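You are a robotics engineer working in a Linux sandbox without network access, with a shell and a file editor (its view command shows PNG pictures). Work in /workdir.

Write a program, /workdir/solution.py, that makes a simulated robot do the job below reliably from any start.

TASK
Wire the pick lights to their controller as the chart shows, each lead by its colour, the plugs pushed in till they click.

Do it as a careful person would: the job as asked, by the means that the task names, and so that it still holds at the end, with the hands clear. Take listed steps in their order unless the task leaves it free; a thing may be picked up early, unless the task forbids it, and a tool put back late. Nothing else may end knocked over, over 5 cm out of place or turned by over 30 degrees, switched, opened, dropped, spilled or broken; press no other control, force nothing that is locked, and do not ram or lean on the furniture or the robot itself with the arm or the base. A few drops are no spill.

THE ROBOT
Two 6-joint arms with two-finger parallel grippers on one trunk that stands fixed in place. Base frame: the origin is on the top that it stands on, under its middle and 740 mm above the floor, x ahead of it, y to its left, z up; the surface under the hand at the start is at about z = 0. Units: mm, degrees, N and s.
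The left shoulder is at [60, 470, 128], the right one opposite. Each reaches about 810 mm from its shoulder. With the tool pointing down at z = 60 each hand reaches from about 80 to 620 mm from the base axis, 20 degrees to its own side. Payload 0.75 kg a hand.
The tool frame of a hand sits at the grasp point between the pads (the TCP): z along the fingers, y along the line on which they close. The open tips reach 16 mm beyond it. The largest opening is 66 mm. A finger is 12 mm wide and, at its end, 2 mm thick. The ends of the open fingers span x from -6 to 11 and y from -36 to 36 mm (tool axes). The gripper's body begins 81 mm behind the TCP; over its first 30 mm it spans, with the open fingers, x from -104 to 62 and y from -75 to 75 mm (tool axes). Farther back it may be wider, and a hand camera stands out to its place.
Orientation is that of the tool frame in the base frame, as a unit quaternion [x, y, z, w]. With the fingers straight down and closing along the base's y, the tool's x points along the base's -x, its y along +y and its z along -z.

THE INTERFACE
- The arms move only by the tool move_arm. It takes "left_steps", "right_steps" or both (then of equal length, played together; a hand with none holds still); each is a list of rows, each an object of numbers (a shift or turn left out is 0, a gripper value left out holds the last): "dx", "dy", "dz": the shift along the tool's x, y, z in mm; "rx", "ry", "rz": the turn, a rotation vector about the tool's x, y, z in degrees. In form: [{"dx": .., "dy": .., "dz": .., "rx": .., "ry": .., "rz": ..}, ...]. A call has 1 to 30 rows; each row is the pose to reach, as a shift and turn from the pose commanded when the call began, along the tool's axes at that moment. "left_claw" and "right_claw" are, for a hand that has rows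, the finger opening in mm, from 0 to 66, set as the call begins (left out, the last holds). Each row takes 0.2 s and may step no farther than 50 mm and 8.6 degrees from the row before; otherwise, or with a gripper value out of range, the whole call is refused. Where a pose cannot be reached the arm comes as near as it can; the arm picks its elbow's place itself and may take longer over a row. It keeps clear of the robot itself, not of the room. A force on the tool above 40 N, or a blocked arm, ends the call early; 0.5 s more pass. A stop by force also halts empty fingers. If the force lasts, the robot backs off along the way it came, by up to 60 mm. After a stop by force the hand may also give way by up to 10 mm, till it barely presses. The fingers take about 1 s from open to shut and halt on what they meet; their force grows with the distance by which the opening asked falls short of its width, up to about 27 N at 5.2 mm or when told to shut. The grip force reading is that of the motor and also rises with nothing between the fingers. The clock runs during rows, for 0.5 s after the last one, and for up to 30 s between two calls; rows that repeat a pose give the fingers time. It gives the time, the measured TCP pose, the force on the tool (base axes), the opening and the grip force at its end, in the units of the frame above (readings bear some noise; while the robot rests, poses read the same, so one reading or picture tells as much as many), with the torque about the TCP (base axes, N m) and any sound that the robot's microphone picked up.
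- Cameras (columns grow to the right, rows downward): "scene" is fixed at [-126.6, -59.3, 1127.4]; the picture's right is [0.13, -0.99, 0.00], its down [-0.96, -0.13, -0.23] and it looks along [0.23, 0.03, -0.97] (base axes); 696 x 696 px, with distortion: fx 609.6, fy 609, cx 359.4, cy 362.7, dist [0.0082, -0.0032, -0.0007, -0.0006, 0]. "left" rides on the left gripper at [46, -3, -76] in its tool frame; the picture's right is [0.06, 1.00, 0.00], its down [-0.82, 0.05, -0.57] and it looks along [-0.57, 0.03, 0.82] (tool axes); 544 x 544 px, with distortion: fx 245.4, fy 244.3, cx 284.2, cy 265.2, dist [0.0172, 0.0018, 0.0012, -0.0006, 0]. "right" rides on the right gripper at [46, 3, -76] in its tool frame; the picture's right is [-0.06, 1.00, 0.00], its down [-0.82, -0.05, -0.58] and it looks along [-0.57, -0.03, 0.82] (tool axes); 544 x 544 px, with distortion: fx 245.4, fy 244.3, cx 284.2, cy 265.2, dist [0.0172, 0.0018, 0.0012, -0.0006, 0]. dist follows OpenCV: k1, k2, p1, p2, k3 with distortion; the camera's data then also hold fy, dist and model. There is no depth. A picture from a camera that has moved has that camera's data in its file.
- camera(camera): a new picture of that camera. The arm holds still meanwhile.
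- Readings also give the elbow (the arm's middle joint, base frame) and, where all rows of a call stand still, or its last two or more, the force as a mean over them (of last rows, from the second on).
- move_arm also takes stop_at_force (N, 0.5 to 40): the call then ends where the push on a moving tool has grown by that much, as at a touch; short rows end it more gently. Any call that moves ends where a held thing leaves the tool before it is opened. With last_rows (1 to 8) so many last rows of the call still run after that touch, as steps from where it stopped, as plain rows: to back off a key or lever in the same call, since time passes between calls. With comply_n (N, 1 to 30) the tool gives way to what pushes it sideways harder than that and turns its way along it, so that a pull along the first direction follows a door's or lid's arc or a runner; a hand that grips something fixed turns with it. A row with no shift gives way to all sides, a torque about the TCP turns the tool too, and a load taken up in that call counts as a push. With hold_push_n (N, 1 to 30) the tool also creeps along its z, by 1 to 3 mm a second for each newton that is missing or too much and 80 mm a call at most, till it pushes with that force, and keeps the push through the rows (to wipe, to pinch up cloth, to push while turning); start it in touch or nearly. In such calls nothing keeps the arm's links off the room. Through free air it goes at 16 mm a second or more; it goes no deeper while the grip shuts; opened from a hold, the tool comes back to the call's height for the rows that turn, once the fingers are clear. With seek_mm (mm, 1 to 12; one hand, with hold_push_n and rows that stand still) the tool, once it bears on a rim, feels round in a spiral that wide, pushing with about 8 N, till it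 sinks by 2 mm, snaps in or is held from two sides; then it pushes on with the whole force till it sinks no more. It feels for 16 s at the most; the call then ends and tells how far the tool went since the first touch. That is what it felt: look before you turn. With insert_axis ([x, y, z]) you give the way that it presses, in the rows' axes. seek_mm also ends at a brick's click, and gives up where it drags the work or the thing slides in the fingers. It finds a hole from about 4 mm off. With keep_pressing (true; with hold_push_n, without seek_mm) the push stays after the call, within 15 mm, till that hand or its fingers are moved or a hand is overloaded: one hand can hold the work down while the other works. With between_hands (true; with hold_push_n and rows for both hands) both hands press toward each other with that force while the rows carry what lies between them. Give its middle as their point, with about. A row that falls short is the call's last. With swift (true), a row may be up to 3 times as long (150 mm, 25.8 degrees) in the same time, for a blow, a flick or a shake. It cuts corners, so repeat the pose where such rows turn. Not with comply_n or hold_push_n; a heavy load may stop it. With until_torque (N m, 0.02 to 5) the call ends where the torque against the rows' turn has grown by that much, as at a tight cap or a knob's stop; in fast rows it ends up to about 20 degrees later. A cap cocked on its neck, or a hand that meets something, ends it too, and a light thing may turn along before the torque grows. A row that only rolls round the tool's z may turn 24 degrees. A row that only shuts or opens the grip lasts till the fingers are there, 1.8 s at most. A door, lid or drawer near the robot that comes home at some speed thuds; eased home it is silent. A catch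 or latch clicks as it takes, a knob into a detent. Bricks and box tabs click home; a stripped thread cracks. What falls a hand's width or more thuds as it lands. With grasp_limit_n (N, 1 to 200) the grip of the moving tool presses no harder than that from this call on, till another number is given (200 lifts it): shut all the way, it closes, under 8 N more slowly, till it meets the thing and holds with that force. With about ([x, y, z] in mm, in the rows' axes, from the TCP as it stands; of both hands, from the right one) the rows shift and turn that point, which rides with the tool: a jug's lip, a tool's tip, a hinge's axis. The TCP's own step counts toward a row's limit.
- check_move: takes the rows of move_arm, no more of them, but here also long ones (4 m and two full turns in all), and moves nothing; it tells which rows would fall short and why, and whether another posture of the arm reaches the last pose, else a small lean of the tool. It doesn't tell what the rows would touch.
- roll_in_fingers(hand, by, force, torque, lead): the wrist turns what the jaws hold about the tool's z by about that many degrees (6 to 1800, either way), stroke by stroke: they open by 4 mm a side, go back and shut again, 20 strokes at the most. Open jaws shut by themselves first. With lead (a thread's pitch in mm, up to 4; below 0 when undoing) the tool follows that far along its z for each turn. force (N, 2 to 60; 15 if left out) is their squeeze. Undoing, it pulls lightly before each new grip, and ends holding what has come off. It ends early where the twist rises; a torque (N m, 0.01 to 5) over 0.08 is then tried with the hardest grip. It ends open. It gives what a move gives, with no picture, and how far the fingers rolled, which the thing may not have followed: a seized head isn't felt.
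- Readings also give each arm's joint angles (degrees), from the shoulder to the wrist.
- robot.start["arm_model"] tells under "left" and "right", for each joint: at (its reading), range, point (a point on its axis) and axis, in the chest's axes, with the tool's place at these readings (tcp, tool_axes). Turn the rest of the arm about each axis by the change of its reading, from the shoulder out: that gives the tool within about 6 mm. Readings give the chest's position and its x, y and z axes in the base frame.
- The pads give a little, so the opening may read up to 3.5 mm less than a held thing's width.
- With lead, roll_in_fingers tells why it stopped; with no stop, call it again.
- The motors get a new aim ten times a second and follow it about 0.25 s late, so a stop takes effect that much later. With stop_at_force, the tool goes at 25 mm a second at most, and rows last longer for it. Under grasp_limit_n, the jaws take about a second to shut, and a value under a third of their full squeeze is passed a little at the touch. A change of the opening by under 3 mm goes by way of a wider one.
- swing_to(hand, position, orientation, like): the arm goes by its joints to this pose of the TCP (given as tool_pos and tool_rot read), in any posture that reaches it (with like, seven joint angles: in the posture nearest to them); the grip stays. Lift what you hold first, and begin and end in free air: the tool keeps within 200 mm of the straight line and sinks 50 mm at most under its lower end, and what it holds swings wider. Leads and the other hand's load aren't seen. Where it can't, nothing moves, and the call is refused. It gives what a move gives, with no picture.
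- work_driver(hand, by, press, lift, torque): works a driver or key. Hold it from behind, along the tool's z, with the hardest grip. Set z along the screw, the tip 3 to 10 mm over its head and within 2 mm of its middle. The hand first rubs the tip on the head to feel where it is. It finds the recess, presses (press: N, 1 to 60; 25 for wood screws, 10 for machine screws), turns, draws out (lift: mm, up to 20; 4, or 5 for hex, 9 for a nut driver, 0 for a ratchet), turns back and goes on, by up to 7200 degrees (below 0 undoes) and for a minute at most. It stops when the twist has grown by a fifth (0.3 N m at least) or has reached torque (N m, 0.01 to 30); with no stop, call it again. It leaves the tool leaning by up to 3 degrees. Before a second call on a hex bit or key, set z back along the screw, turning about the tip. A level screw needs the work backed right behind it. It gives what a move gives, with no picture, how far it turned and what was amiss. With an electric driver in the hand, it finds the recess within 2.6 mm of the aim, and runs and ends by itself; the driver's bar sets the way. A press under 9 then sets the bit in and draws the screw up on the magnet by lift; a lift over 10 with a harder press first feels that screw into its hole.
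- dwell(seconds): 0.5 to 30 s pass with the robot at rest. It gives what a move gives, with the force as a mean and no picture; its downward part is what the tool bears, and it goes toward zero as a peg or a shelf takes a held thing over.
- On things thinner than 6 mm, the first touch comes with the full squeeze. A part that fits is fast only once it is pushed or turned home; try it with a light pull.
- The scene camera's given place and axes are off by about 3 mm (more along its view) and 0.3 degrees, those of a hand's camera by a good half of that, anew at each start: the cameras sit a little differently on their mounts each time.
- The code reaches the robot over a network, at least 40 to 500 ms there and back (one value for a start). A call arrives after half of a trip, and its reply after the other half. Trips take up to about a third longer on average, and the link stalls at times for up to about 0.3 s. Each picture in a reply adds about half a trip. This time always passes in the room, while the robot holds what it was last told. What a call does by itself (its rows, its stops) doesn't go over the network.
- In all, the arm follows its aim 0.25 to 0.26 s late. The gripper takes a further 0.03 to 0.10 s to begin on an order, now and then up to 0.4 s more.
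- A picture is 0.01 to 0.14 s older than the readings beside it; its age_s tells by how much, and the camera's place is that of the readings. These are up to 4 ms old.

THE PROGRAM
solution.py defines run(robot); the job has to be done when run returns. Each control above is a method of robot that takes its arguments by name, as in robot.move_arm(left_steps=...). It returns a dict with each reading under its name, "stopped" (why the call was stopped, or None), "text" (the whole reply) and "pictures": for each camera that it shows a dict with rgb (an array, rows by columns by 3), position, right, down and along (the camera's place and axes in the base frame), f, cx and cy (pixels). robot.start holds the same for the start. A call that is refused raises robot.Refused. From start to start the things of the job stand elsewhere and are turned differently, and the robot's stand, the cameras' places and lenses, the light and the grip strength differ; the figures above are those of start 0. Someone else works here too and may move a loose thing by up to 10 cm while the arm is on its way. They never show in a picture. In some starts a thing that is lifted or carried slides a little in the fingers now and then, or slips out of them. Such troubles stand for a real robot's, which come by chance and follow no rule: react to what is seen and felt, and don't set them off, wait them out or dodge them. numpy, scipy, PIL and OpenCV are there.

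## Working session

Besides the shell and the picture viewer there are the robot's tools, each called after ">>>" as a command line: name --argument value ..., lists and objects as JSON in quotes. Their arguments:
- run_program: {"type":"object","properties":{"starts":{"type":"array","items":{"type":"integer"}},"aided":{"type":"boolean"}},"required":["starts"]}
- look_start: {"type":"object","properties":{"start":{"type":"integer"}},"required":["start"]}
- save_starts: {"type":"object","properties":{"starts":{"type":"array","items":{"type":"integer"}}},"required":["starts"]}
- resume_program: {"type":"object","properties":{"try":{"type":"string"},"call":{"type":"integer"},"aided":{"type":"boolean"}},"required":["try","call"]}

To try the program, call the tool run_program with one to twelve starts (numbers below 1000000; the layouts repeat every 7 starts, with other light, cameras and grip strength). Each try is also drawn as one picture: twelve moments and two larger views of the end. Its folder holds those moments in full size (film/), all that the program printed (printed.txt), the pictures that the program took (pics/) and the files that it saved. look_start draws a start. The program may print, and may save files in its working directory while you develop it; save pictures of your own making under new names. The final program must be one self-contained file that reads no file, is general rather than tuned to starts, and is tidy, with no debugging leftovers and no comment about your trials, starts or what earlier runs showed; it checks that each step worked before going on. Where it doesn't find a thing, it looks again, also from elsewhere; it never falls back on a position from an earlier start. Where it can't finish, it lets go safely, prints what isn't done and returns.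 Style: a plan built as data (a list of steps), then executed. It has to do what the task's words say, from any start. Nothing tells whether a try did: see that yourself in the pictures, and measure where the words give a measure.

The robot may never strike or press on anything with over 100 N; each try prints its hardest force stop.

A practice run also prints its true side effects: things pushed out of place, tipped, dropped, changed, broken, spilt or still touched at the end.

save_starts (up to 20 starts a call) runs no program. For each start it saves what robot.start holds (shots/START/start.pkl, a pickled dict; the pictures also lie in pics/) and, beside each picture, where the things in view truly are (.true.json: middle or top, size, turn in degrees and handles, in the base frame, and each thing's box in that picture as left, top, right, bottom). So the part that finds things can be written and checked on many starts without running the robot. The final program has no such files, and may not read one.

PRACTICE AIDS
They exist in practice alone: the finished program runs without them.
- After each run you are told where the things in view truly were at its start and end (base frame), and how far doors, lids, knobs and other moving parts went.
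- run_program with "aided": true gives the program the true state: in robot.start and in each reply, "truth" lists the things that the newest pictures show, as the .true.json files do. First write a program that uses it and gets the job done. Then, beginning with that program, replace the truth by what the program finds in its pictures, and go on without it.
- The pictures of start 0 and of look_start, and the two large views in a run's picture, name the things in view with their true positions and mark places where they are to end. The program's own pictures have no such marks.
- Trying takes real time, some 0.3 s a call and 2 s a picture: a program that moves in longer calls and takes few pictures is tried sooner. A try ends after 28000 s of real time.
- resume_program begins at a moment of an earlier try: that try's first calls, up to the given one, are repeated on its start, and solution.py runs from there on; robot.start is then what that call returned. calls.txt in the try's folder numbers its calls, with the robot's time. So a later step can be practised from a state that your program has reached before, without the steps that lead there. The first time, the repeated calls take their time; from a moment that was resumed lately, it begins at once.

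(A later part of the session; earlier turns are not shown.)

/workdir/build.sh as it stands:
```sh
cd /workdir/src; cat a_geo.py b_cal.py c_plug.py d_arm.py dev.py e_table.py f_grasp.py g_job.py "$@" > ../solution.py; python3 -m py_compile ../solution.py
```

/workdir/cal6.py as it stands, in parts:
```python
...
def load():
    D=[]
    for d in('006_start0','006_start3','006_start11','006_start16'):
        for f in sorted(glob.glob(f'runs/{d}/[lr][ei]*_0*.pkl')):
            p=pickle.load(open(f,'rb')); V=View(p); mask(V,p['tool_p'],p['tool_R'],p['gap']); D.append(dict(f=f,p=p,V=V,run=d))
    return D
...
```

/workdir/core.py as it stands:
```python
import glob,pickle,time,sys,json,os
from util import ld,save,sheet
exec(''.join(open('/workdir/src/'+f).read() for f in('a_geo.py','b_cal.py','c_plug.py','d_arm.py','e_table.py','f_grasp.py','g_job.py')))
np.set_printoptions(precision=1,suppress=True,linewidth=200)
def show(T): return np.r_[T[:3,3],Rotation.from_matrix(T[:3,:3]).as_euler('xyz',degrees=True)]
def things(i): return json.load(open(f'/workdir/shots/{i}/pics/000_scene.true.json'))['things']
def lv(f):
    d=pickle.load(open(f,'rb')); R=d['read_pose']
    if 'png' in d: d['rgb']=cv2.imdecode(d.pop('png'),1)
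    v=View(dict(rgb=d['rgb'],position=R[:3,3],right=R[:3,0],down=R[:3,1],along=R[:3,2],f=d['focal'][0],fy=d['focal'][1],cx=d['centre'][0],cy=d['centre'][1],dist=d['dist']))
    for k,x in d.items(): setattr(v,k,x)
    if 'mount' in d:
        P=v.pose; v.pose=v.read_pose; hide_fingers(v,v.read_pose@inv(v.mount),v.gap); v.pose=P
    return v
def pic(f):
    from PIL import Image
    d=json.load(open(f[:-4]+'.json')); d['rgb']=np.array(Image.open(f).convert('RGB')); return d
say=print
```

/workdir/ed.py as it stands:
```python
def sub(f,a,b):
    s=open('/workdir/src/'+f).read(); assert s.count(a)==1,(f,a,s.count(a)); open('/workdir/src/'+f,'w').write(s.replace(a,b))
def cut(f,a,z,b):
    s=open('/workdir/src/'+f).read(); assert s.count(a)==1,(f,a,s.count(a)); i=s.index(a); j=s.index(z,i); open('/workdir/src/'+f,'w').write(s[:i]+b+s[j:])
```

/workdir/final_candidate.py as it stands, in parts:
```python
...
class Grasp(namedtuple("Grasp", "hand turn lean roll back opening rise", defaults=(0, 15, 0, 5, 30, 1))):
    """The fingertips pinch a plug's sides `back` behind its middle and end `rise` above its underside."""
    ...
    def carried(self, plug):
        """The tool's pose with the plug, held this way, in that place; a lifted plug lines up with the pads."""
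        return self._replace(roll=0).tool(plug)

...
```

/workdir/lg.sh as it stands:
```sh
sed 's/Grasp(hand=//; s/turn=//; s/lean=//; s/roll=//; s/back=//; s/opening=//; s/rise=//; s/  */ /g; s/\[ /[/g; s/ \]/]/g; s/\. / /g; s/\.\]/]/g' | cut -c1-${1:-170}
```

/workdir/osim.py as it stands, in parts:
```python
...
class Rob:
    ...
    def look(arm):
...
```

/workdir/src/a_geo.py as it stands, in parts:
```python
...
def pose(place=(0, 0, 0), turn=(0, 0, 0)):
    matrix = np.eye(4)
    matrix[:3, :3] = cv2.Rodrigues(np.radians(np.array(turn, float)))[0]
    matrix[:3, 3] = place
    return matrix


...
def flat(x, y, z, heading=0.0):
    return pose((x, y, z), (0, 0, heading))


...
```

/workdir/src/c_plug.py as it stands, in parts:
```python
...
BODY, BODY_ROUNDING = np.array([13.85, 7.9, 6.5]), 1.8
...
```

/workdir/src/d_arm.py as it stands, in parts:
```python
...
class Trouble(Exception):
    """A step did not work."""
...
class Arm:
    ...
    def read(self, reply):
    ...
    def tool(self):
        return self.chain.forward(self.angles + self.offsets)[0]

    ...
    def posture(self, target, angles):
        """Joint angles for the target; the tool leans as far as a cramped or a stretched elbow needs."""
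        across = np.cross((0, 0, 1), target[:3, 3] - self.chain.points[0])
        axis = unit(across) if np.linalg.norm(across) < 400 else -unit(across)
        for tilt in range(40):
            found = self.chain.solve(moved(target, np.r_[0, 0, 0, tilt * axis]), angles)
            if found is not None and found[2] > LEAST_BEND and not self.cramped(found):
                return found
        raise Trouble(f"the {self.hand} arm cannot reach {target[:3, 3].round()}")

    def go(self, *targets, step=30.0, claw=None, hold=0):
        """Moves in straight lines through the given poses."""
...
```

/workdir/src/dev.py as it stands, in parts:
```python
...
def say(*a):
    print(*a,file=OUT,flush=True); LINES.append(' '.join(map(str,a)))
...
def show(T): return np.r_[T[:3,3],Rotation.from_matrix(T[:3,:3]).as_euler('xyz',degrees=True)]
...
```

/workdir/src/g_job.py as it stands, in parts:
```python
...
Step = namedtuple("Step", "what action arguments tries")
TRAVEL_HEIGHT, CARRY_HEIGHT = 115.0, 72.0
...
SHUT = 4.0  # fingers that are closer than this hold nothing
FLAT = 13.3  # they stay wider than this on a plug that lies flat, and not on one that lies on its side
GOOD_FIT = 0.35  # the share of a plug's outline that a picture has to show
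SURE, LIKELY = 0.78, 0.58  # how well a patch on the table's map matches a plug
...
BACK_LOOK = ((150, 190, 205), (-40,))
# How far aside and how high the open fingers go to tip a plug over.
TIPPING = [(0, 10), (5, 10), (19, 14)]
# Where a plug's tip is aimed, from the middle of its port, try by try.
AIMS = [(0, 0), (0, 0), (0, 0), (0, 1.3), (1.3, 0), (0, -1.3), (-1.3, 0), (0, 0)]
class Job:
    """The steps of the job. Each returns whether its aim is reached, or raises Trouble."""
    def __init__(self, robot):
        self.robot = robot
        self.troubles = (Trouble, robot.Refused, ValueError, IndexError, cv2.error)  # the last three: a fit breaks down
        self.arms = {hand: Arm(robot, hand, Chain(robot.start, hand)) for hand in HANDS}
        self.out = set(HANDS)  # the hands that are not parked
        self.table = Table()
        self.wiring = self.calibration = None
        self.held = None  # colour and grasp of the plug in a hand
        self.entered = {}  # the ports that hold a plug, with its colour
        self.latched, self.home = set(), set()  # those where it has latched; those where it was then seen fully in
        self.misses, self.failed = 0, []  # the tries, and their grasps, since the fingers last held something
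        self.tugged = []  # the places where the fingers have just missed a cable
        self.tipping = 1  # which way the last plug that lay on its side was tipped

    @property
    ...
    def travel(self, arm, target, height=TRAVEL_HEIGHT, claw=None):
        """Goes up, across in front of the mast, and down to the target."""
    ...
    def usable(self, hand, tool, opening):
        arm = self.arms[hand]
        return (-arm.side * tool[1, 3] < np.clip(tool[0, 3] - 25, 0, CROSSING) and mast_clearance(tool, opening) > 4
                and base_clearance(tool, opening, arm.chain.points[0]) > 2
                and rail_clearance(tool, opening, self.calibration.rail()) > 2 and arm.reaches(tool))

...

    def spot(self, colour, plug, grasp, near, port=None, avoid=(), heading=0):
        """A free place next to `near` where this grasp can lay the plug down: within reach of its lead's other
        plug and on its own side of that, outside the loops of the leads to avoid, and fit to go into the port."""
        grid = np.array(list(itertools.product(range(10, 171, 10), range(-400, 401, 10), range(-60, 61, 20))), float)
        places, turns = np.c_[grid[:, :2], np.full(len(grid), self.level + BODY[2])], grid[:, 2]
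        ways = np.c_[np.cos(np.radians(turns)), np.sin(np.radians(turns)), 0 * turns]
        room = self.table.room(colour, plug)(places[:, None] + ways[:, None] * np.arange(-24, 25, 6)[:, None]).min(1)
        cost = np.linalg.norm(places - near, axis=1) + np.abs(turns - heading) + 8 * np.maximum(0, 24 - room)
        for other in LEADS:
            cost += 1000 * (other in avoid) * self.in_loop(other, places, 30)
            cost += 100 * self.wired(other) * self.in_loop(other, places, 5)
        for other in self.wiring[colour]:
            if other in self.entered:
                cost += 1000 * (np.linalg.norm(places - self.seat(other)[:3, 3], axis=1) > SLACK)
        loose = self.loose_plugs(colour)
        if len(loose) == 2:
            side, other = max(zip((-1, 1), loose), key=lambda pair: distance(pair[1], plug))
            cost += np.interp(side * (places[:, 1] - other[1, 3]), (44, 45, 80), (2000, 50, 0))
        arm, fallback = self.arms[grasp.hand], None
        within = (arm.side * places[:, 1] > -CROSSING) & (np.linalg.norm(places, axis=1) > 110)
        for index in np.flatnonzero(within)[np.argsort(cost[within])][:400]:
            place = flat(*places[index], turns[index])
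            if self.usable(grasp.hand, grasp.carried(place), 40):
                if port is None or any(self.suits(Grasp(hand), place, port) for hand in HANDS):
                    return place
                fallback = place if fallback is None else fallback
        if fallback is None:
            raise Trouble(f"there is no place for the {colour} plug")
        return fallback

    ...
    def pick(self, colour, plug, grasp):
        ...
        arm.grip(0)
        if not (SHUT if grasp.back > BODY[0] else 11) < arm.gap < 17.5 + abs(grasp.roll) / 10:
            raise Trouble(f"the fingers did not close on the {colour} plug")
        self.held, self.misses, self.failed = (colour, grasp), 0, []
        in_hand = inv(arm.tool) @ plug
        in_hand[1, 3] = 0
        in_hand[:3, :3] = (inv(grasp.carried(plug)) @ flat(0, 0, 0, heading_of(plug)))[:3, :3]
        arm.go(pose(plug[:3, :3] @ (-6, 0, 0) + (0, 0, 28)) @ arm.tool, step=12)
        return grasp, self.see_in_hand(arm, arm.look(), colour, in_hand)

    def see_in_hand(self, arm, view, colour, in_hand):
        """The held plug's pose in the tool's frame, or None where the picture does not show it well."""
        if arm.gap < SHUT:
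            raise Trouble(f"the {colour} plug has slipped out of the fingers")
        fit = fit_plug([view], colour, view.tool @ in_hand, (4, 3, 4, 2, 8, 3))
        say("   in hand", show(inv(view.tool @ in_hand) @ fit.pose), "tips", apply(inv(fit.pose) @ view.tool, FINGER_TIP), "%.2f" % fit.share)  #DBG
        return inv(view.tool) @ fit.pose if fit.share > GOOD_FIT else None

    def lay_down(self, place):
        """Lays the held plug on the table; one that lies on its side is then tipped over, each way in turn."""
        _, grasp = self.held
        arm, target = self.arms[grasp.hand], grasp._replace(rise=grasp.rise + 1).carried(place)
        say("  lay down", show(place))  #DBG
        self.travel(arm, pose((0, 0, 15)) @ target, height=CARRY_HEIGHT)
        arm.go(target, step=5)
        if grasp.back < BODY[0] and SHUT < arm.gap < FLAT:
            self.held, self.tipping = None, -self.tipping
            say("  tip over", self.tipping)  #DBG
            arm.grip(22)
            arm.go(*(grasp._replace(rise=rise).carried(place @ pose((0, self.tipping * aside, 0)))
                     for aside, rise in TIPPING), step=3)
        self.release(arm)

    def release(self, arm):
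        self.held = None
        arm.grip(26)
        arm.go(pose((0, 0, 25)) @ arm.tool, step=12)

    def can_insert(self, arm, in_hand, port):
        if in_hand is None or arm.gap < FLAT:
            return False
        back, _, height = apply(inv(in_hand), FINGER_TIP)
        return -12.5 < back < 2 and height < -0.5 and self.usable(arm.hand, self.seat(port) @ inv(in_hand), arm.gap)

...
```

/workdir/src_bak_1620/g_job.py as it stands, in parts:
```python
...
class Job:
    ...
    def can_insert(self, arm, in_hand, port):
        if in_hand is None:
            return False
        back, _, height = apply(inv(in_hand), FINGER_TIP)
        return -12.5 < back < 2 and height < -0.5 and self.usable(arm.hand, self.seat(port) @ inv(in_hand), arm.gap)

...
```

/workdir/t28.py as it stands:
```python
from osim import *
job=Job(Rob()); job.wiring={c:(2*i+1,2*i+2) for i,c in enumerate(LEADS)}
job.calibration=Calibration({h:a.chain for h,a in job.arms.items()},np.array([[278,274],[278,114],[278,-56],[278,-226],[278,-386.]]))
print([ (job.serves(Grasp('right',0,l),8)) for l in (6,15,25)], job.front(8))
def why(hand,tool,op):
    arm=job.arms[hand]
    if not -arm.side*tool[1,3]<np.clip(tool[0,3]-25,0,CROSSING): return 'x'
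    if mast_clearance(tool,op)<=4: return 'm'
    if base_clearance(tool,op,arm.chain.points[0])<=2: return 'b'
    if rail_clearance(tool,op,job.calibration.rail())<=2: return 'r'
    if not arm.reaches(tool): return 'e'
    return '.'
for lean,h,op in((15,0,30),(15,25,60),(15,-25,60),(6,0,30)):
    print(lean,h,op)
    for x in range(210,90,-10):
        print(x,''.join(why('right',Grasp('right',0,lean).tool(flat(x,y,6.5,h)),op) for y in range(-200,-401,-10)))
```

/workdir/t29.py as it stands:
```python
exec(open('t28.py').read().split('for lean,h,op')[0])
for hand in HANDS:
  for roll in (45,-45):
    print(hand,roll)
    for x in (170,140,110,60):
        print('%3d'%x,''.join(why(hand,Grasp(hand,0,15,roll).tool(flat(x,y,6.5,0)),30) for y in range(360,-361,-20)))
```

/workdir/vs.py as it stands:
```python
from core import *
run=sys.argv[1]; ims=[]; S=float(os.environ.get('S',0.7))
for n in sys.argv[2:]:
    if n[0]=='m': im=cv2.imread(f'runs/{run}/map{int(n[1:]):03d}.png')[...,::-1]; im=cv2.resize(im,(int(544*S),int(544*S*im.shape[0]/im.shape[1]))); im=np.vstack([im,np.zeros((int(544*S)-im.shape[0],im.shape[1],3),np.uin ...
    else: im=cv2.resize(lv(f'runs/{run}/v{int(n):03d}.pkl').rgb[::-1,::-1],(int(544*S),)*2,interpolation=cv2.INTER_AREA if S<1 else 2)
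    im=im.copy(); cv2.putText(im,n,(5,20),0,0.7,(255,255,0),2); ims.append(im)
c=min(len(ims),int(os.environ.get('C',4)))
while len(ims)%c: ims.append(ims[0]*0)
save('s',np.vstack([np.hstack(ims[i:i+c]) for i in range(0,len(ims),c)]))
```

```bash
cd /workdir; for r in 033_start145 034_start148; do echo == $r; grep -h "STEP plug\|STEP find\|  pick\|lay down\|in port\|TROUBLE\|  near\|tip over\|  tug\|pick .* gap 1[0-9]\.. *$" runs/$r/log.txt | sed 's/^[0-9]* . pick .*gap/gap/' | uniq | sh lg.sh 70 | sed "s/ 0 0 / /; s/'left'/L/; s/'right'/R/; s/STEP plug in both ends of//" | tr '\n' ';' | sed 's/; pick/\n pick/g' | awk -v r=$r '(r ~ /033/ && NR<8) || (r ~ /034/ && NR<30)' | cut -c1-230; done
```

```text
== 033_start145
STEP find the chart and the boxes; the green lead
 pick green [143 105 6.4 -90] L, 0, 15, 0, 5, 30, 1); near [141.9 114.5 18 6 1.7 29.2] 0.40 L, 0, 15, 0, 1, 23, 1);gap 14.8; lay down [150 270 6.4 0]
 pick green [141.5 277.5 6.4 40] L, 0, 15, 0, 5, 30, 1); near [140.9 276.9 8.4 -21.3 -8.8 40.6] 0.43 L, 0, 15, 0, 5, 30, ;gap 14.5; in port 1 [13.2 0.3 -0.2] 0.80 latched
 pick green [138.5 126 6.3 -30] L, 0, 15, 0, 5, 30, 1); near [137.8 125.1 5.6 0.1 -0.3 -25.5] 0.76 L, 0, 15, 0, 5, 30, 1;gap 14.8; in port 2 [13.2 0.9 0.3] 0.82 latched; the red lead
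 pick red [164 -150 6.3 50] R, 0, 15, 0, 5, 30, 1); near [164.9 -150.5 6.1 -0.6 -4.6 46.3] 0.72 R, 0, 15, 0, 5, 30,;gap 15.0; lay down [150 100 6.3 60]
 pick red [152 100.5 6.3 60] L, 0, 15, 0, 5, 30, 1); near [150.5 98.7 7.4 0.9 1.3 59.5] 0.80 L, 0, 15, 0, 5, 30, 1);gap 14.8; in port 3 [12.5 0.5 -0.5] 0.82 latched
 pick red [176 -91.5 6.3 -40] R, 0, 15, 0, 5, 30, 1); near [174 -94.5 6.3 -0.2 1.2 -42.6] 0.74 R, 0, 15, 0, 5, 30, 1);gap 15.0; in port 4 [13 -0.2 0.2] 0.88 latched; the blue lead
== 034_start148
STEP find the chart and the boxes
 pick blue [168.5 276 6.4 -10] L, 0, 15, 0, 5, 30, 1); near [166 274.6 6.2 0.5 -0.3 -17.2] 0.75 L, 0, 15, 0, 5, 30, 1);gap 14.7; lay down [170 330 6.4 20]
 pick blue [140 189 6.4 -20] L, 0, 15, 0, 5, 30, 1); near [140.6 188.2 5.2 -0.7 -3.3 -16.9] 0.70 L, 0, 15, 0, 5, 30, ;gap 14.9;gap 14.8; lay down [30 190 6.4 0]; the green lead
 pick green [197 84 6.4 -30] L, 0, 15, 0, 5, 30, 1); near [192.6 85.2 6.3 -0.6 0.8 -34] 0.69 L, 0, 15, 0, 5, 30, 1);gap 14.7; in port 1 [11.9 -0.4 0.6] 0.70 latched
 pick green [134 55.5 6.4 -70] L, 0, 15, 0, 5, 30, 1); near [133.1 57.5 6.3 -0.7 0.7 -66.6] 0.76 L, 0, 15, 0, 5, 30, 1);gap 14.9; in port 2 [12.2 1.1 1] 0.73 latched; the red lead
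 pick red [96.5 -147 6.3 -10] R, 0, 15, 0, 5, 30, 1); near [97.6 -148.9 8.3 22.8 -0.2 -10.6] 0.70 R, 0, 15, 0, 5, 30,;gap 11.9; lay down [140 100 6.3 60]; tip over -1
 pick red [135.5 78 6.3 40] L, 0, 15, 0, 5, 30, 1); near [134 73.4 6.9 -1.8 1.1 36.2] 0.66 L, 0, 15, 0, 5, 30, 1);gap 11.9; lay down [140 110 6.3 0]; tip over 1
 pick red [141.5 123 6.3 30] L, 0, 15, 0, 5, 30, 1); near [139.8 123 8.3 -1.8 11.8 31.6] 0.51 L, 0, 15, 0, 5, 30, 1);gap 11.9; lay down [140 110 6.3 0]; tip over -1
 pick red [147.5 94.5 6.3 0] L, 0, 15, 0, 5, 30, 1); near [146.9 96.2 6.4 -0.1 -2.8 7] 0.59 L, 0, 15, 0, 5, 30, 1);gap 11.7; lay down [140 110 6.3 0]; tip over 1
 pick red [137 118.5 6.3 20] L, 0, 15, 0, 5, 30, 1); near [137.1 120 9.2 -3 18.3 23.9] 0.54 L, 0, 15, 0, 5, 30, 1);gap 11.5; lay down [140 110 6.3 0]; tip over -1
 pick red [143 93 6.3 0] L, 0, 15, 0, 5, 30, 1); near [142.3 94.1 5.5 -0.6 -5.1 3.4] 0.63 L, 0, 15, 0, 5, 30, 1);gap 11.9; lay down [140 110 6.3 0]; tip over 1
 pick red [134 124.5 6.3 30] L, 0, 15, 0, 5, 30, 1); near [134.5 124.8 5.7 -1.8 -2.2 26.3] 0.59 L, 0, 15, 0, 5, 30, 1;gap 11.9; lay down [140 110 6.3 0]; tip over -1
 pick red [141.5 94.5 6.3 0] L, 0, 15, 0, 5, 30, 1); near [139.8 94.7 7 -0.3 3.8 3] 0.57 L, 0, 15, 0, 5, 30, 1);gap 11.9; lay down [140 110 6.3 0]; tip over 1
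 pick red [137 126 6.3 30] L, 0, 15, 0, 5, 30, 1); near [137.5 124.8 6.4 -0.7 0.1 25.5] 0.70 L, 0, 15, 0, 5, 30, 1);gap 11.9; lay down [140 110 6.3 0]; tip over -1
 pick red [146 93 6.3 0] L, 0, 15, 0, 5, 30, 1); near [143.7 94.9 5.8 -0.9 -2.7 3.5] 0.62 L, 0, 15, 0, 5, 30, 1);gap 11.8; lay down [140 110 6.3 0]; tip over 1
 pick red [137 123 6.3 20] L, 0, 15, 0, 5, 30, 1); near [137 124.7 6.3 -0.9 0.6 23.8] 0.63 L, 0, 15, 0, 5, 30, 1);gap 11.8; lay down [140 110 6.3 0]; tip over -1
 pick red [146 93 6.3 0] L, 0, 15, 0, 5, 30, 1); near [142.7 94.3 9.8 -4 26.5 0.4] 0.52 L, 0, 15, 0, 5, 30, 1);gap 11.8; lay down [140 110 6.3 0]; tip over 1
 pick red [137 124.5 6.3 20] L, 0, 15, 0, 5, 30, 1); near [136.7 125.7 7.8 -1.9 4.1 23.7] 0.54 L, 0, 15, 0, 5, 30, 1);gap 11.9;gap 11.8; lay down [140 110 6.3 0]; tip over -1
 pick red [143 94.5 6.3 0] L, 0, 15, 0, 5, 30, 1); near [143.5 95.8 5.7 -0.7 -1.5 3.5] 0.70 L, 0, 15, 0, 5, 30, 1);gap 12.0;gap 11.9; lay down [140 110 6.3 0]; tip over 1
 pick red [138.5 124.5 6.3 20] L, 0, 15, 0, 5, 30, 1); near [137 125.7 6.8 0.3 1.2 25] 0.62 L, 0, 15, 0, 5, 30, 1);gap 12.0; lay down [140 110 6.3 0]; tip over -1
 pick red [144.5 94.5 6.3 0] L, 0, 15, 0, 5, 30, 1); near [141.9 95.6 6.3 -1 -2.7 2.9] 0.61 L, 0, 15, 0, 5, 30, 1);gap 11.7;gap 12.0; lay down [140 110 6.3 0]; tip over 1
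 pick red [138.5 124.5 6.3 20] L, 0, 15, 0, 5, 30, 1); near [137.6 125.8 8.2 -2.1 11.2 24.4] 0.58 L, 0, 15, 0, 5, 30, 1;gap 11.8; lay down [140 110 6.3 0]; tip over -1
 pick red [144.5 94.5 6.3 0] L, 0, 15, 0, 5, 30, 1); near [142.6 94.3 6.9 -1.5 1.3 1.5] 0.56 L, 0, 15, 0, 5, 30, 1);gap 11.8; lay down [140 110 6.3 0]; tip over 1
 pick red [189.5 -117 6.3 -40] R, 0, 15, 0, 5, 30, 1); near [189.3 -118.4 7.1 0.4 -1.6 -43.2] 0.76 R, 0, 15, 0, 5, 30,;gap 14.8; lay down [170 -230 6.3 0]
 pick yellow [93.5 -193.5 6.3 -90] R, 0, 15, -10, 5, 30, 1); near [92.3 -194.7 6.1 -0.7 -1.2 -95.7] 0.54 R, 0, 15, -10, 1, 2;gap 14.8; lay down [10 -180 6.3 -40]; the blue lead
 pick blue [35 189 6.3 -20] L, 0, 15, 0, 5, 30, 1); near [36.7 189 6.3 -0.2 -0 -14.7] 0.75 L, 0, 15, 0, 5, 30, 1);gap 14.7; lay down [140 -100 6.3 -60]
 pick blue [71 211.5 6.3 90] L, 0, 15, 10, 5, 30, 1);gap 19.7; near [72.9 211.4 6.8 -1.7 -0.1 84.7] 0.59 L, 0, 15, 10, 19, 20, ;gap 19.9;gap 14.5; lay down [170 -20 6.3 0]
 pick blue [134 -100.5 6.3 0] R, 0, 15, 0, 5, 30, 1); near [134.8 -101.2 6.6 0 3.7 -2.7] 0.81 R, 0, 15, 0, 5, 30, 1);gap 14.5; in port 6 [12.8 1 -0.9] 0.70 latched
 pick blue [176 -12 6.2 40] R, 0, 15, 0, 5, 30, 1); near [175.9 -14.7 6 0.9 -1.8 37.3] 0.71 R, 0, 15, 0, 5, 30, 1);gap 14.7; in port 5 [13.8 -0.1 0.2] 0.89 latched
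```

```bash
cd /workdir; pkill -f osim.py; cat o0.txt | wc -l; grep -v "ok picks 1[0-6] span [0-9]* tugs [012] [a-z]*$" o0.txt; awk '{print $9}' o0.txt | sort | uniq -c | tr '\n' ' '; grep -n -A22 -m3 "tip over" runs/034_start148/log.txt | grep -v match | grep "tip over\|lay_down\|view\|release" | sh lg.sh 130 | head -36
```

```text
50
0 ok picks 12 span 274 tugs 0 UNDER {'red<7'} ygrb
6 ok picks 12 span 156 tugs 1 TWIST {'blue': 1} grby
38 ok picks 9 span 278 tugs 0 yrbg
52 ok picks 14 span 205 tugs 3 gyrb
98 ok picks 15 span 203 tugs 3 grby
      1 TWIST       1 UNDER       3 gbry       7 grby       9 gryb       8 gyrb       2 rbgy       1 ygbr      17 ygrb       1 yrbg 255: tip over -1
256-406 r lay_down [135 96 21] err [0 0 0 0 -0 -0] F [0 1 0] gap 21.9
257-410 r lay_down [154 86 32] err [-2.3 0.7 -8.9 -0.3 0 0.1] F [0 10 -3] gap 21.9
258-412 r release [151 86 23] err [0 0 0 0 -0 0] F [0 1 0] gap 25.9
259-413 r release [151 86 48] err [2.1 2.2 -1.6 0.1 0.2 0] F [0 2 -3] gap 25.9
261- view 47
263- view 48
271- view 49
276- view 50
288: tip over 1
289-441 l lay_down [136 109 18] err [0 0 0 -0 0 0] F [-0 2 4] gap 21.5
290-444 l lay_down [135 129 32] err [0.3 -3.3 -0.9 -0.1 -0 0.2] F [1 -6 -2] gap 21.6
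291-447 l release [135 126 31] err [0 0 0 -0 0 0] F [-0 1 -1] gap 26.1
292-448 l release [135 126 56] err [-0.5 -0.8 0 0.1 0.3 0.2] F [0 0 -4] gap 26.1
294- view 52
296- view 53
300- view 54
302- view 55
310- view 56
327: tip over -1
328-485 l lay_down [136 109 21] err [0 0 0 0 0 -0] F [-0 -0 -0] gap 21.9
329-488 l lay_down [135 91 32] err [0.3 0.6 -0.5 0.3 0.1 -0.3] F [-1 6 0] gap 21.9
330-490 l release [135 92 31] err [0 0 0 -0 0 0] F [0 -0 -0] gap 25.9
331-491 l release [135 92 56] err [-1.2 -0.5 0.3 0.3 0 -0.4] F [0 0 -4] gap 25.9
333- view 59
335- view 60
339- view 61
341- view 62
349- view 63
```

```bash
cd /workdir; C=4 S=0.68 python3 vs.py 034_start148 21 44 46 53 54 56 60 61
```

```text
(no output)
```

View /workdir/v/s.png

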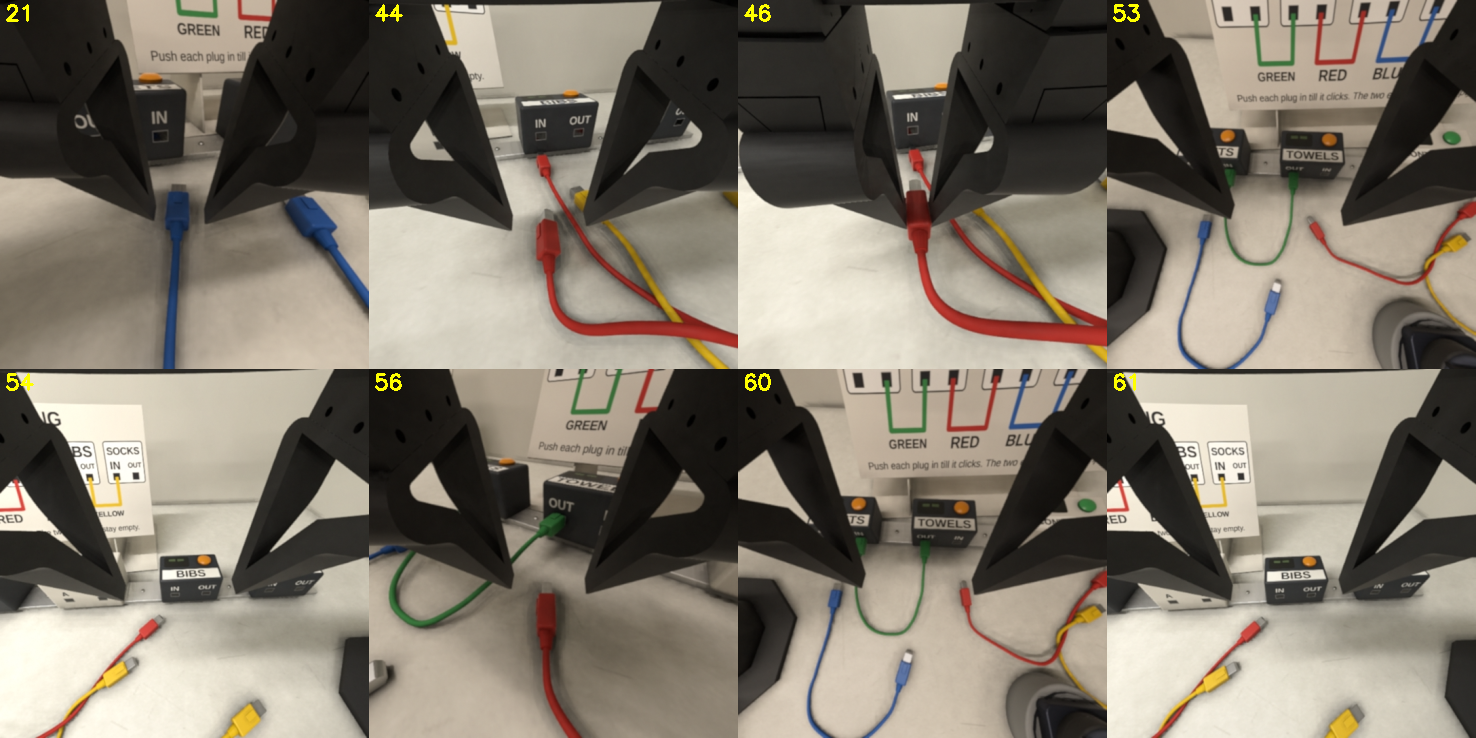

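```bash
cd /workdir; python3 - <<'E' && echo EDITED
from ed import *
cut('g_job.py','''    def lay_down(self''','''    def release(''','''    def lay_down(self, place, roll=0):
        _, grasp = self.held
        arm, target = self.arms[grasp.hand], grasp._replace(rise=grasp.rise + 1, roll=roll).tool(place)
        say("  lay down", show(place), roll)  #DBG
        self.travel(arm, pose((0, 0, 15)) @ target, height=CARRY_HEIGHT)
        arm.go(target, step=5)
        self.release(arm)

''')
sub('g_job.py','''        self.tipping = 1  # which way the last plug that lay on its side was tipped
''','')
sub('g_job.py','''# How far aside and how high the open fingers go to tip a plug over.
TIPPING = [(0, 10), (5, 10), (19, 14)]
''','')
sub('g_job.py','''GOOD_FIT =''','''TIPPING = 50  # such a plug falls flat from a hand that is rolled by this much
GOOD_FIT =''')
sub('g_job.py','''avoid=(), heading=0):''','''avoid=(), heading=0, roll=0):''')
sub('g_job.py','''            if self.usable(grasp.hand, grasp.carried(place), 40):''','''            if self.usable(grasp.hand, grasp._replace(roll=roll).tool(place), 40):''')
sub('g_job.py','''        return grasp, self.see_in_hand(arm, arm.look(), colour, in_hand)
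''','''        if grasp.back < BODY[0] and SHUT < arm.gap < FLAT:
            roll = TIPPING * arm.side
            self.lay_down(self.spot(colour, plug, grasp, (120, 170 * arm.side, 0), roll=roll), roll)
            raise Trouble(f"the {colour} plug lay on its side")
        return grasp, self.see_in_hand(arm, arm.look(), colour, in_hand)
''')
sub('g_job.py','''        if in_hand is None or arm.gap < FLAT:''','''        if in_hand is None:''')
open('src/only.py','w').write('''

Job.wiring_plan = lambda self: [Step("plug in both ends of the red lead", self.wire, ("red",), 5)]
''')
E
sed -i 's/for roll in (45,-45)/for roll in (50,-50)/; s/(170,140,110,60)/(140,130,120,100)/' t29.py; python3 t29.py | sed -n '2,6p;17,21p'; sh build.sh only.py
```

```text
EDITED
left 50
140 ............mmmmmeeeeeexxxxxxxxxxxxxx
130 ............mmmmmmeeeeexxxxxxxxxxxxxx
120 ...........mmmmmmmeeeexxxxxxxxxxxxxxx
100 .........mmmmmmmmmmeexxxxxxxxxxxxxxxx
right -50
140 xxxxxxxxxxxxxxeeeeeemmmmm............
130 xxxxxxxxxxxxxxeeeeemmmmmm............
120 xxxxxxxxxxxxxxxeeeemmmmmmm...........
100 xxxxxxxxxxxxxxxxeemmmmmmmmmm.........
```

>>> resume_program --try "028_start148" --call 101

```text
start 148: the program ran to its end; ended at 326 s after 81 calls; force stops 0; side effects: none; picture: runs/035_start148/film.png
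truly, at the start (base frame, mm): red lead middle [113.0, -224.0, 3.0]; red plug middle [207.0, -185.0, 7.0], turned -94.0 degrees; red plug middle [201.0, -275.0, 7.0], turned -94.0 degrees; green lead middle [66.0, 87.0, 3.0]; green plug middle [168.0, 97.0, 7.0], turned -111.0 degrees; green plug middle [135.0, 13.0, 7.0], turned -111.0 degrees; blue lead middle [69.0, 258.0, 3.0]; blue plug middle [170.0, 275.0, 7.0], turned -107.0 degrees; blue plug middle [143.0, 189.0, 7.0], turned -107.0 degrees; yellow lead middle [16.0, -290.0, 4.0]; yellow plug middle [113.0, -257.0, 7.0], turned -97.0 degrees; yellow plug middle [102.0, -346.0, 7.0], turned -97.0 degrees; wiring chart middle [405.0, 75.0, 131.0], turned -86.0 degrees
truly, at the end (base frame, mm): red lead middle [96.0, -142.0, 13.0]; red plug middle [209.0, -151.0, 7.0], turned 105.0 degrees; red plug middle [152.0, -80.0, 9.0], turned 89.0 degrees; green lead middle [91.0, 100.0, 3.0]; green plug middle [196.0, 85.0, 7.0], turned -124.0 degrees; green plug middle [137.0, 13.0, 7.0], turned -120.0 degrees; blue lead middle [69.0, 258.0, 3.0]; blue plug middle [170.0, 275.0, 7.0], turned -107.0 degrees; blue plug middle [143.0, 189.0, 7.0], turned -107.0 degrees; yellow lead middle [39.0, -235.0, 3.0]; yellow plug middle [135.0, -190.0, 7.0], turned -106.0 degrees; yellow plug middle [104.0, -344.0, 7.0], turned -127.0 degrees; wiring chart middle [405.0, 75.0, 131.0], turned -86.0 degrees
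truly, parts that move: teal mailer right lid wing turns from 90 (shut) to 0 (open) degrees: 0 at the start, 0 to 0 on the way, 0 at the end
Trouble at the step 'plug in both ends of the red lead': the red plug lay on its side
Trouble at the step 'plug in both ends of the red lead': the red plug lay on its side
Trouble at the step 'plug in both ends of the red lead': the right hand did not get to [ 135. -175.  205.]
Trouble at the step 'plug in both ends of the red lead': the right hand did not get to [ 135. -175.  205.]
Trouble at the step 'plug in both ends of the red lead': the right hand did not get to [ 135. -175.  205.]
Not done: plug in both ends of the green lead.
Not done: plug in both ends of the red lead.
Not done: plug in both ends of the blue lead.
Not done: plug in both ends of the yellow lead.
picks 2 touches 0 shoves 0 troubles 5 pulls 0 views 24
```

```bash
cd /workdir; sed -n '/STEP plug/,$p' runs/035_start148/log.txt | grep -v "match\|view" | sh lg.sh 330
```

```text
STEP plug in both ends of the red lead
 pick red [96.5 -147 6.3 0 0 -10] 'right', 0, 15, 0, 5, 30, 1)
257 l travel<park [250 430 225] err [-1.1 -0 1.5 -1.1 0 0] F [-1 -1 -3] gap 65.7
261 r travel<pick [91 -146 61] err [-0.3 -3.4 -4.4 -1 -0 0.3] F [0 0 3] gap 43.9
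 hover [99.9 -150.2 7.5 12.2 0 -11.8] 0.68
263 r pick [84 -150 34] err [0.5 -1 0.2 -0.2 -0.4 -0.2] F [-0 0 3] gap 29.8
 near [97.4 -149.1 8.4 23.2 0.8 -11] 0.73 'right', 0, 15, 0, 5, 30, 1)
265 r pick [92 -148 21] err [1.8 3.4 1.2 -0 -0.1 0] F [0 -4 2] gap 29.8
267 r pick [94 -144 22] err [0 0 0 -0 0 0] F [-0 -4 2] gap 12.1
268 r pick [88 -143 50] err [-1.5 1.4 -0.8 -0 0.1 0.4] F [0 1 -4] gap 12.1
 lay down [150 -120 6.3 0 0 0] -50
272 r travel<lay_down [145 -107 40] err [-0.8 -1.5 -1.8 -0.1 0.4 0.3] F [-0 0 1] gap 12.1
273 r lay_down [145 -107 25] err [0.5 1.7 0.9 0.3 -0.1 -0.4] F [-0 -5 1] gap 12.1
276 r release [145 -106 26] err [0 0 0 -0 -0 -0] F [0 0 -0] gap 25.7
277 r release [145 -106 51] err [1.3 -0.3 -2.6 -0.6 -0 0.1] F [-0 1 -4] gap 25.7
TROUBLE Trouble('the red plug lay on its side')
279 r release [147 -106 49] err [0 0 0 -0 0 -0] F [-1 1 -4] gap 25.7
280 r release [147 -106 74] err [0.3 0.1 -1.5 0.1 -0.1 0.1] F [0 1 -4] gap 25.7
284 r travel<look_at_table [135 -175 205] err [-0.6 -2.7 1.9 0.1 0.2 -0.2] F [1 6 2] gap 66.0
286 r look_at_table [135 -175 205] err [1.1 1.5 1.5 0.4 -0.3 -0.4] F [-1 -4 -3] gap 66.0
 pick red [144.5 -121.5 6.3 0 0 -10] 'right', 0, 15, 0, 5, 30, 1)
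290 r travel<pick [139 -121 61] err [0.5 -2.1 -1.8 -0.6 0 0.3] F [0 0 3] gap 44.0
 hover [147 -125.8 10.1 -10.1 -11.2 -16.6] 0.62
292 r pick [131 -118 34] err [0.2 2.9 0.8 0.5 -0.2 0.4] F [-0 -4 2] gap 30.1
 near [144.1 -124.7 14 0.5 -15.6 -15] 0.52 'right', 0, 15, 0, 5, 30, 1)
294 r pick [139 -123 26] err [-0.4 -0.6 0.6 0.1 -0.1 -0.1] F [0 1 2] gap 30.1
296 r pick [139 -124 26] err [0 0 0 0 -0 -0] F [-1 -2 5] gap 11.8
297 r pick [134 -122 52] err [-1.3 0.7 -0.5 -0.2 0.3 -0.2] F [-1 0 -5] gap 11.8
 lay down [150 -70 6.3 0 0 0] -50
301 r travel<lay_down [145 -57 40] err [-1.6 1.4 0.3 -0 -0.1 -0] F [1 -1 2] gap 11.7
302 r lay_down [145 -57 25] err [1.2 0.8 -0.9 0.2 0.1 -0.1] F [-0 0 2] gap 11.7
304 r release [146 -57 22] err [0 0 0 0 -0 0] F [-0 -2 3] gap 25.8
305 r release [146 -57 47] err [-0.3 1.1 -3.1 -0.4 0.3 0.2] F [-0 4 -4] gap 25.8
TROUBLE Trouble('the red plug lay on its side')
307 r release [146 -56 45] err [0 0 0 -0 -0 -0] F [0 4 -4] gap 25.8
309 r release [146 -56 70] err [-0.1 -1.8 -2.5 -0 0 0] F [0 5 -3] gap 25.8
310 r travel<look_at_table [135 -175 205] err [11.4 113.9 -115.5 -50.7 -2.7 1.7] F [0 3 -4] gap 65.8 !! right hand out of reach, approached as far as the arm can: row 2 (row 2: joint 5 at its end (1 is at the shoulder); short by 25.0 mm and 0.0 degrees)
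TROUBLE Trouble('the right hand did not get to [135 -175 205]')
312 r release [147 -61 90] err [0 0 0 -0 -0 -0] F [0 5 -3] gap 25.8
313 r release [147 -61 115] err [0.6 0.2 -19.9 0.4 -0.1 0.1] F [0 8 -3] gap 25.8 !! right hand out of reach, approached as far as the arm can: row 1 (row 1: joint 5 at its end (1 is at the shoulder); short by 7.0 mm and 0.0 degrees)
315 r travel<look_at_table [135 -175 205] err [12.4 113.5 -104.7 -49.8 -2.8 2] F [2 12 -2] gap 65.7 !! right hand out of reach, approached as far as the arm can: row 1 (row 1: joint 5 at its end (1 is at the shoulder); short by 15.0 mm and 0.0 degrees)
TROUBLE Trouble('the right hand did not get to [135 -175 205]')
317 r release [148 -62 101] err [0 0 0 -0 0 -0] F [-0 8 -2] gap 25.5
318 r release [148 -62 126] err [0.2 -0.9 -19.5 0.5 0 0] F [-0 12 -1] gap 25.5 !! right hand out of reach, approached as far as the arm can: row 1 (row 1: joint 5 at its end (1 is at the shoulder); short by 8.0 mm and 0.0 degrees)
319 r travel<look_at_table [135 -175 205] err [12.9 111.8 -96.3 -49.4 -2.9 2.2] F [1 7 -1] gap 65.4 !! right hand out of reach, approached as far as the arm can: row 1 (row 1: joint 5 at its end (1 is at the shoulder); short by 5.0 mm and 0.0 degrees)
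TROUBLE Trouble('the right hand did not get to [135 -175 205]')
322 r release [148 -64 111] err [0 0 0 0 0 -0] F [0 12 -1] gap 25.6
322 r release [148 -64 136] err [0.2 -0.4 -20.4 0.4 0 0] F [1 7 -2] gap 25.6 !! right hand out of reach, approached as far as the arm can: row 1 (row 1: joint 5 at its end (1 is at the shoulder); short by 9.0 mm and 0.0 degrees)
STEP park the left hand
STEP park the right hand
326 r travel<park [250 -430 225] err [0.2 -1.9 4.1 1.4 -0.6 0.1] F [-1 1 -4] gap 25.6
```

```bash
cd /workdir; grep -B3 -A1 "TROUBLE" runs/034_start148/log.txt | sh lg.sh 300;  grep -B3 -A1 "TROUBLE" runs/033_start145/log.txt | sh lg.sh 300; cat > t29.py <<'E'
exec(open('t28.py').read().split('for lean,h,op')[0])
print(job.arms['right'].chain.limits.T)
for roll in (45,-45):
  for h in (-60,-30,0,30,60):
    print(roll,'%3d'%h,'  '.join(''.join(why('right',Grasp('right',0,15,roll).tool(flat(x,y,6.5,h)),30) for y in range(100,-361,-20)) for x in (160,130,90,40)))
E
python3 t29.py
```

```text
1518 l release [134 90 57] err [0 1.6 -2.1 0.3 0.1 0.2] F [-0 0 -4] gap 25.8
1522 l travel<park [250 430 225] err [-2.1 2.1 -5.8 -1.4 1.1 0.1] F [-2 -0 -3] gap 25.8
1525 r travel<check_port [200 -4 70] err [-0.7 -4.2 -17.1 -2 0.5 -0.1] F [-1 -6 1] gap 39.7
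TROUBLE Trouble('the right hand did not get to [200 -4 70]')
1528 r release [199 -8 53] err [0 0 0 0 0 0] F [-1 -4 0] gap 25.9
 match [26 -240 -140] 0.70
 tug yellow [134 -363 6.3 0 0 -30] at [38 -310.5 6.3 0 0 -30] by [8.5 69.5] 'right', 0, 15, 0, 5, 30, 1)
880 r travel<tug [38 -310 39] err [0.6 0.7 29.5 0.2 -0.7 -0.1] F [1 1 3] gap 29.9 !! right hand out of reach, approached as far as the arm can: row 15 (row 15: the arm would meet the robot's body; short by 30.0 mm and 0.0 degrees)
TROUBLE Trouble('the right hand did not get to [38 -310 39]')
882 r release [38 -310 68] err [0 0 0 -0 0 -0] F [0 -0 2] gap 25.5
[np.False_, np.True_, np.True_] [ 144.2 -334.     0. ]
[[-175. -104.    2. -175. -105. -175.]
 [ 175.   70.  178.  175.  126.  175.]]
45 -60 mmmmmmmmmeeeeeeeeebbbbbb  xmmmmmmmmmeeeeeeeebbbbbb  xxxmmmmmmmmeeeeeeeebbbbb  xxxxxmmmmmeeeeeeeeeebbbb
45 -30 mmmmmmmeeeeeeeeeeebbbbbb  mmmmmmmmeeeeeeeeeebbbbbb  xxmmmmmmmeeeeeeeebbbbbbb  xxxxxmmmmeeeeeeeebbbbbbb
45   0 rrrrrrrrrrrrrrrrrrbbbbbb  mmmmmeeeeeeeeeeeeebbbbbb  xxmmmmeeeeeeeeeeebbbbbbb  xxxxmmmmmeeeeeeeebbbbbbb
45  30 rrrrrrrrrrrrrrrrrrrbbbbb  rrrrrrrrrrrrrrrrrrbbbbbb  xxmeeeeeeeeeeeeeebbbbbbb  xxxxmmmmeeeeeeeeebbbbbbb
45  60 rrrrrrrrrrrrrrrrrrrrrrbb  rrrrrrrrrrrrrrrrrrrrbbbb  x.................bbbbbb  xxxxmmmmeeeeeeeeeebbbbbb
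-45 -60 xrrrrrrrrrrrrrrrrrrrrrrr  xrrrrrrrrrrrrrrrrrrrrrrr  xxeeeee.................  xxxxxmmmmmmmm...........
-45 -30 xrrrrrrrrrrrrrrrrrrrrrrr  xrrrrrrrrrrrrrrrrrrrrrrr  xxxeeeeemmmm............  xxxxxmmmmmmmmm..........
-45   0 xrrrrrrrrrrrrrrrrrrrrrrr  xeeeeemmmmmm............  xxxeemmmmmmmmmm.........  xxxxxxmmmmmmmmm.........
-45  30 eeeemmmmmmmm...........b  xeemmmmmmmmm...........b  xxxmmmmmmmmmmm.........b  xxxxxxmmmmmmmm..........
-45  60 e.mmmmmmmmm..........bbb  xmmmmmmmmmmm.........bbb  xxxmmmmmmmmmmm........bb  xxxxxmmmmmmmm..........b
```

```bash
cd /workdir; grep "^[0-9]* r " runs/034_start148/log.txt | tail -32 | head -22 | sh lg.sh 140; python3 - <<'E' && echo EDITED
from ed import *
sub('g_job.py','''            roll = TIPPING * arm.side
            self.lay_down(self.spot(colour, plug, grasp, (120, 170 * arm.side, 0), roll=roll), roll)
''','''            self.tipping *= -1
            roll, heading = self.tipping * arm.side, 60 * np.sign(self.tipping) * arm.side
            self.lay_down(self.spot(colour, plug, grasp, (90, 170 * arm.side, 0), heading=heading, roll=roll), roll)
''')
sub('g_job.py','''        self.tugged = []  # the places''','''        self.tipping = 45
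        self.tugged = []  # the places''')
sub('d_arm.py','''                return found
''','''                return np.clip(found, *(self.chain.limits + (4, -4)).T)
''')
E
sh build.sh only.py
```

```text
1374 r release [156 88 24] err [0 0 0 0 -0 -0] F [0 8 -2] gap 25.6
1375 r release [156 88 49] err [-0.3 1.3 -1.4 0 0.2 0] F [0 3 -4] gap 25.6
1379 r travel<check_port [200 -4 70] err [1.9 -0.8 -1 0.1 -0.1 -0.2] F [0 0 1] gap 39.8
1382 r travel<park [250 -430 225] err [-4.2 -0.3 2.7 1.9 -0.1 -0.1] F [1 0 -2] gap 39.8
1398 r travel<look_at_table [135 -175 205] err [1.9 1.4 -6.5 -0.8 0.2 0.5] F [-0 -4 -3] gap 66.0
1400 r look_at_table [135 -175 205] err [2.5 -2.3 -1.7 0 -0.2 -0.1] F [-2 -4 -2] gap 66.0
1405 r travel<pick [59 -192 61] err [-0.5 -1.7 1.5 -0.6 -0.4 -0.3] F [1 1 3] gap 43.8
1408 r pick [53 -185 33] err [-0.1 0.1 -1 0.3 0 0.2] F [0 -0 3] gap 29.8
1410 r pick [59 -192 19] err [1.1 -1.5 -0.9 -0.1 0 -0.1] F [-1 -0 3] gap 29.8
1412 r pick [61 -194 18] err [0 0 0 -0 0 0] F [0 -0 3] gap 14.7
1413 r pick [57 -189 46] err [-1.3 0.3 0 -0.1 0.2 0.2] F [-0 1 -4] gap 14.7
1416 r travel<insert [171 -5 45] err [1.7 -0.5 -3.4 -0.5 0.1 -0.2] F [-0 0 2] gap 14.7
1418 r insert [186 -5 45] err [-1.8 0.9 -0.9 -0.2 0 0.3] F [1 2 -3] gap 14.7
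1420 r insert [203 -4 45] err [-1.1 1 1.3 0.4 0.4 -0.2] F [-2 -6 1] gap 14.7
1421 r push 5 [203 -4 45] err [2.3 0 0.6 0.1 0.3 -0.1] F [-5 -3 0] gap 14.7
1422 r push 7 [207 -4 45] err [1.7 -0.1 0.7 0.3 0.2 0] F [-7 -2 0] gap 14.7
1424 r push 9 [210 -4 45] err [-0.7 -0.3 0.6 0.2 0.2 0.3] F [-11 -1 1] gap 14.7
1425 r push 11 [211 -4 45] err [-0.6 -0.3 0.9 0.2 0.2 0.3] F [-14 -4 2] gap 14.7
1426 r push 13 [212 -4 45] err [2.7 -0 0.9 0.1 0.2 0.2] F [-15 -4 -0] gap 14.7 !! heard: snap
1427 r push_home 0 [214 -4 46] err [0 0.1 -0.4 -0 -0 -0] F [2 5 -0] gap 14.7
1430 r release [214 -4 46] err [0 0 0 -0 0 0] F [-0 -2 -0] gap 25.9
1431 r release [214 -4 71] err [-1.4 -1.2 -4.3 -0.2 0.2 0.1] F [-0 1 -3] gap 25.9
EDITED
```

```bash
cd /workdir; grep "^[0-9]* r " runs/034_start148/log.txt | tail -12 | sh lg.sh 240; python3 - <<'E'
import pickle,numpy as np
np.set_printoptions(precision=2,suppress=True,linewidth=200)
L=[e for e in pickle.load(open('/workdir/runs/034_start148/log.pkl','rb')) if e['hand']=='right']
for e in L[-12:]: print(e['t'],e['tag'],e['angles'],e['lead'])
E
```

```text
1430 r release [214 -4 46] err [0 0 0 -0 0 0] F [-0 -2 -0] gap 25.9
1431 r release [214 -4 71] err [-1.4 -1.2 -4.3 -0.2 0.2 0.1] F [-0 1 -3] gap 25.9
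1433 r travel<check_port [200 -4 70] err [-1.6 -0.9 0.6 0.1 -0.1 0.2] F [0 0 2] gap 39.7
1436 r travel<check_port [200 -4 70] err [-0.4 0.5 1.2 0.1 0 -0.1] F [0 1 3] gap 39.7
1440 r travel<park [250 -430 225] err [-0.5 -2.1 2.9 1.2 0 -0.1] F [0 2 -4] gap 39.7
1481 r travel<check_port [200 -4 70] err [-2.6 -4.3 -12.2 -1.6 0 -0] F [-1 -7 -0] gap 39.7
1485 r travel<park [250 -430 225] err [1.4 -1.7 1.5 1.8 -0.2 0.2] F [0 1 -4] gap 39.7
1525 r travel<check_port [200 -4 70] err [-0.7 -4.2 -17.1 -2 0.5 -0.1] F [-1 -6 1] gap 39.7
1528 r release [199 -8 53] err [0 0 0 0 0 0] F [-1 -4 0] gap 25.9
1529 r release [199 -8 78] err [0.5 3.1 0.5 0 -0.1 -0.1] F [0 2 -3] gap 25.9
1531 r travel<check_port [200 -4 70] err [1.5 1.4 -1.7 0.2 -0.3 0.3] F [0 1 0] gap 39.6
1535 r travel<park [250 -430 225] err [-0.3 -0.9 -0 1.8 -0.1 -0.1] F [1 0 -3] gap 39.6
1429.7 release [ 78.46  29.73  85.01 -19.58  62.16  86.93] [-0.   -0.05  0.    0.01  0.04 -0.02]
1430.9 release [ 78.52  28.02  83.57 -18.84  65.38  85.58] [-0.07 -0.69 -0.73  0.14  0.46 -0.25]
1433.1 travel<check_port [ 79.4   27.83  82.53 -16.12  67.73  84.44] [ 0.1   0.77  0.24  0.25 -0.15  0.17]
1435.5 travel<check_port [ 79.24  28.1   81.92 -15.96  68.06  84.48] [-0.22  0.63  0.54  0.17 -0.31  0.08]
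1439.5 travel<park [  9.97 -31.22 118.85   1.06  92.46   9.62] [-0.2  -0.6  -0.47  0.2   0.25 -0.22]
1481.1 travel<check_port [ 79.53  29.17  82.88 -16.35  67.85  84.86] [ 0.2   0.6   0.47 -0.2  -0.25  0.22]
1485.0 travel<park [  9.45 -31.06 119.02   1.59  91.82   8.77] [-0.2  -0.6  -0.47  0.2   0.25 -0.22]
1525.2 travel<check_port [ 79.15  29.86  82.63 -15.93  67.71  84.4 ] [ 0.2   0.6   0.47 -0.2  -0.25  0.22]
1527.5 release [ 79.14  29.9   82.56 -15.93  67.73  84.38] [ 0.21  0.56  0.54 -0.2  -0.28  0.24]
1528.7 release [ 79.2   28.74  79.36 -15.61  71.94  83.33] [ 0.15 -0.88  0.05  0.24  0.02 -0.25]
1531.3 travel<check_port [ 79.16  28.4   82.07 -16.36  67.4   84.23] [ 0.19  0.48  0.47 -0.03  0.01  0.28]
1535.2 travel<park [  9.75 -31.3  119.47   1.61  91.72   9.41] [-0.2  -0.6  -0.47  0.2   0.25 -0.22]
```

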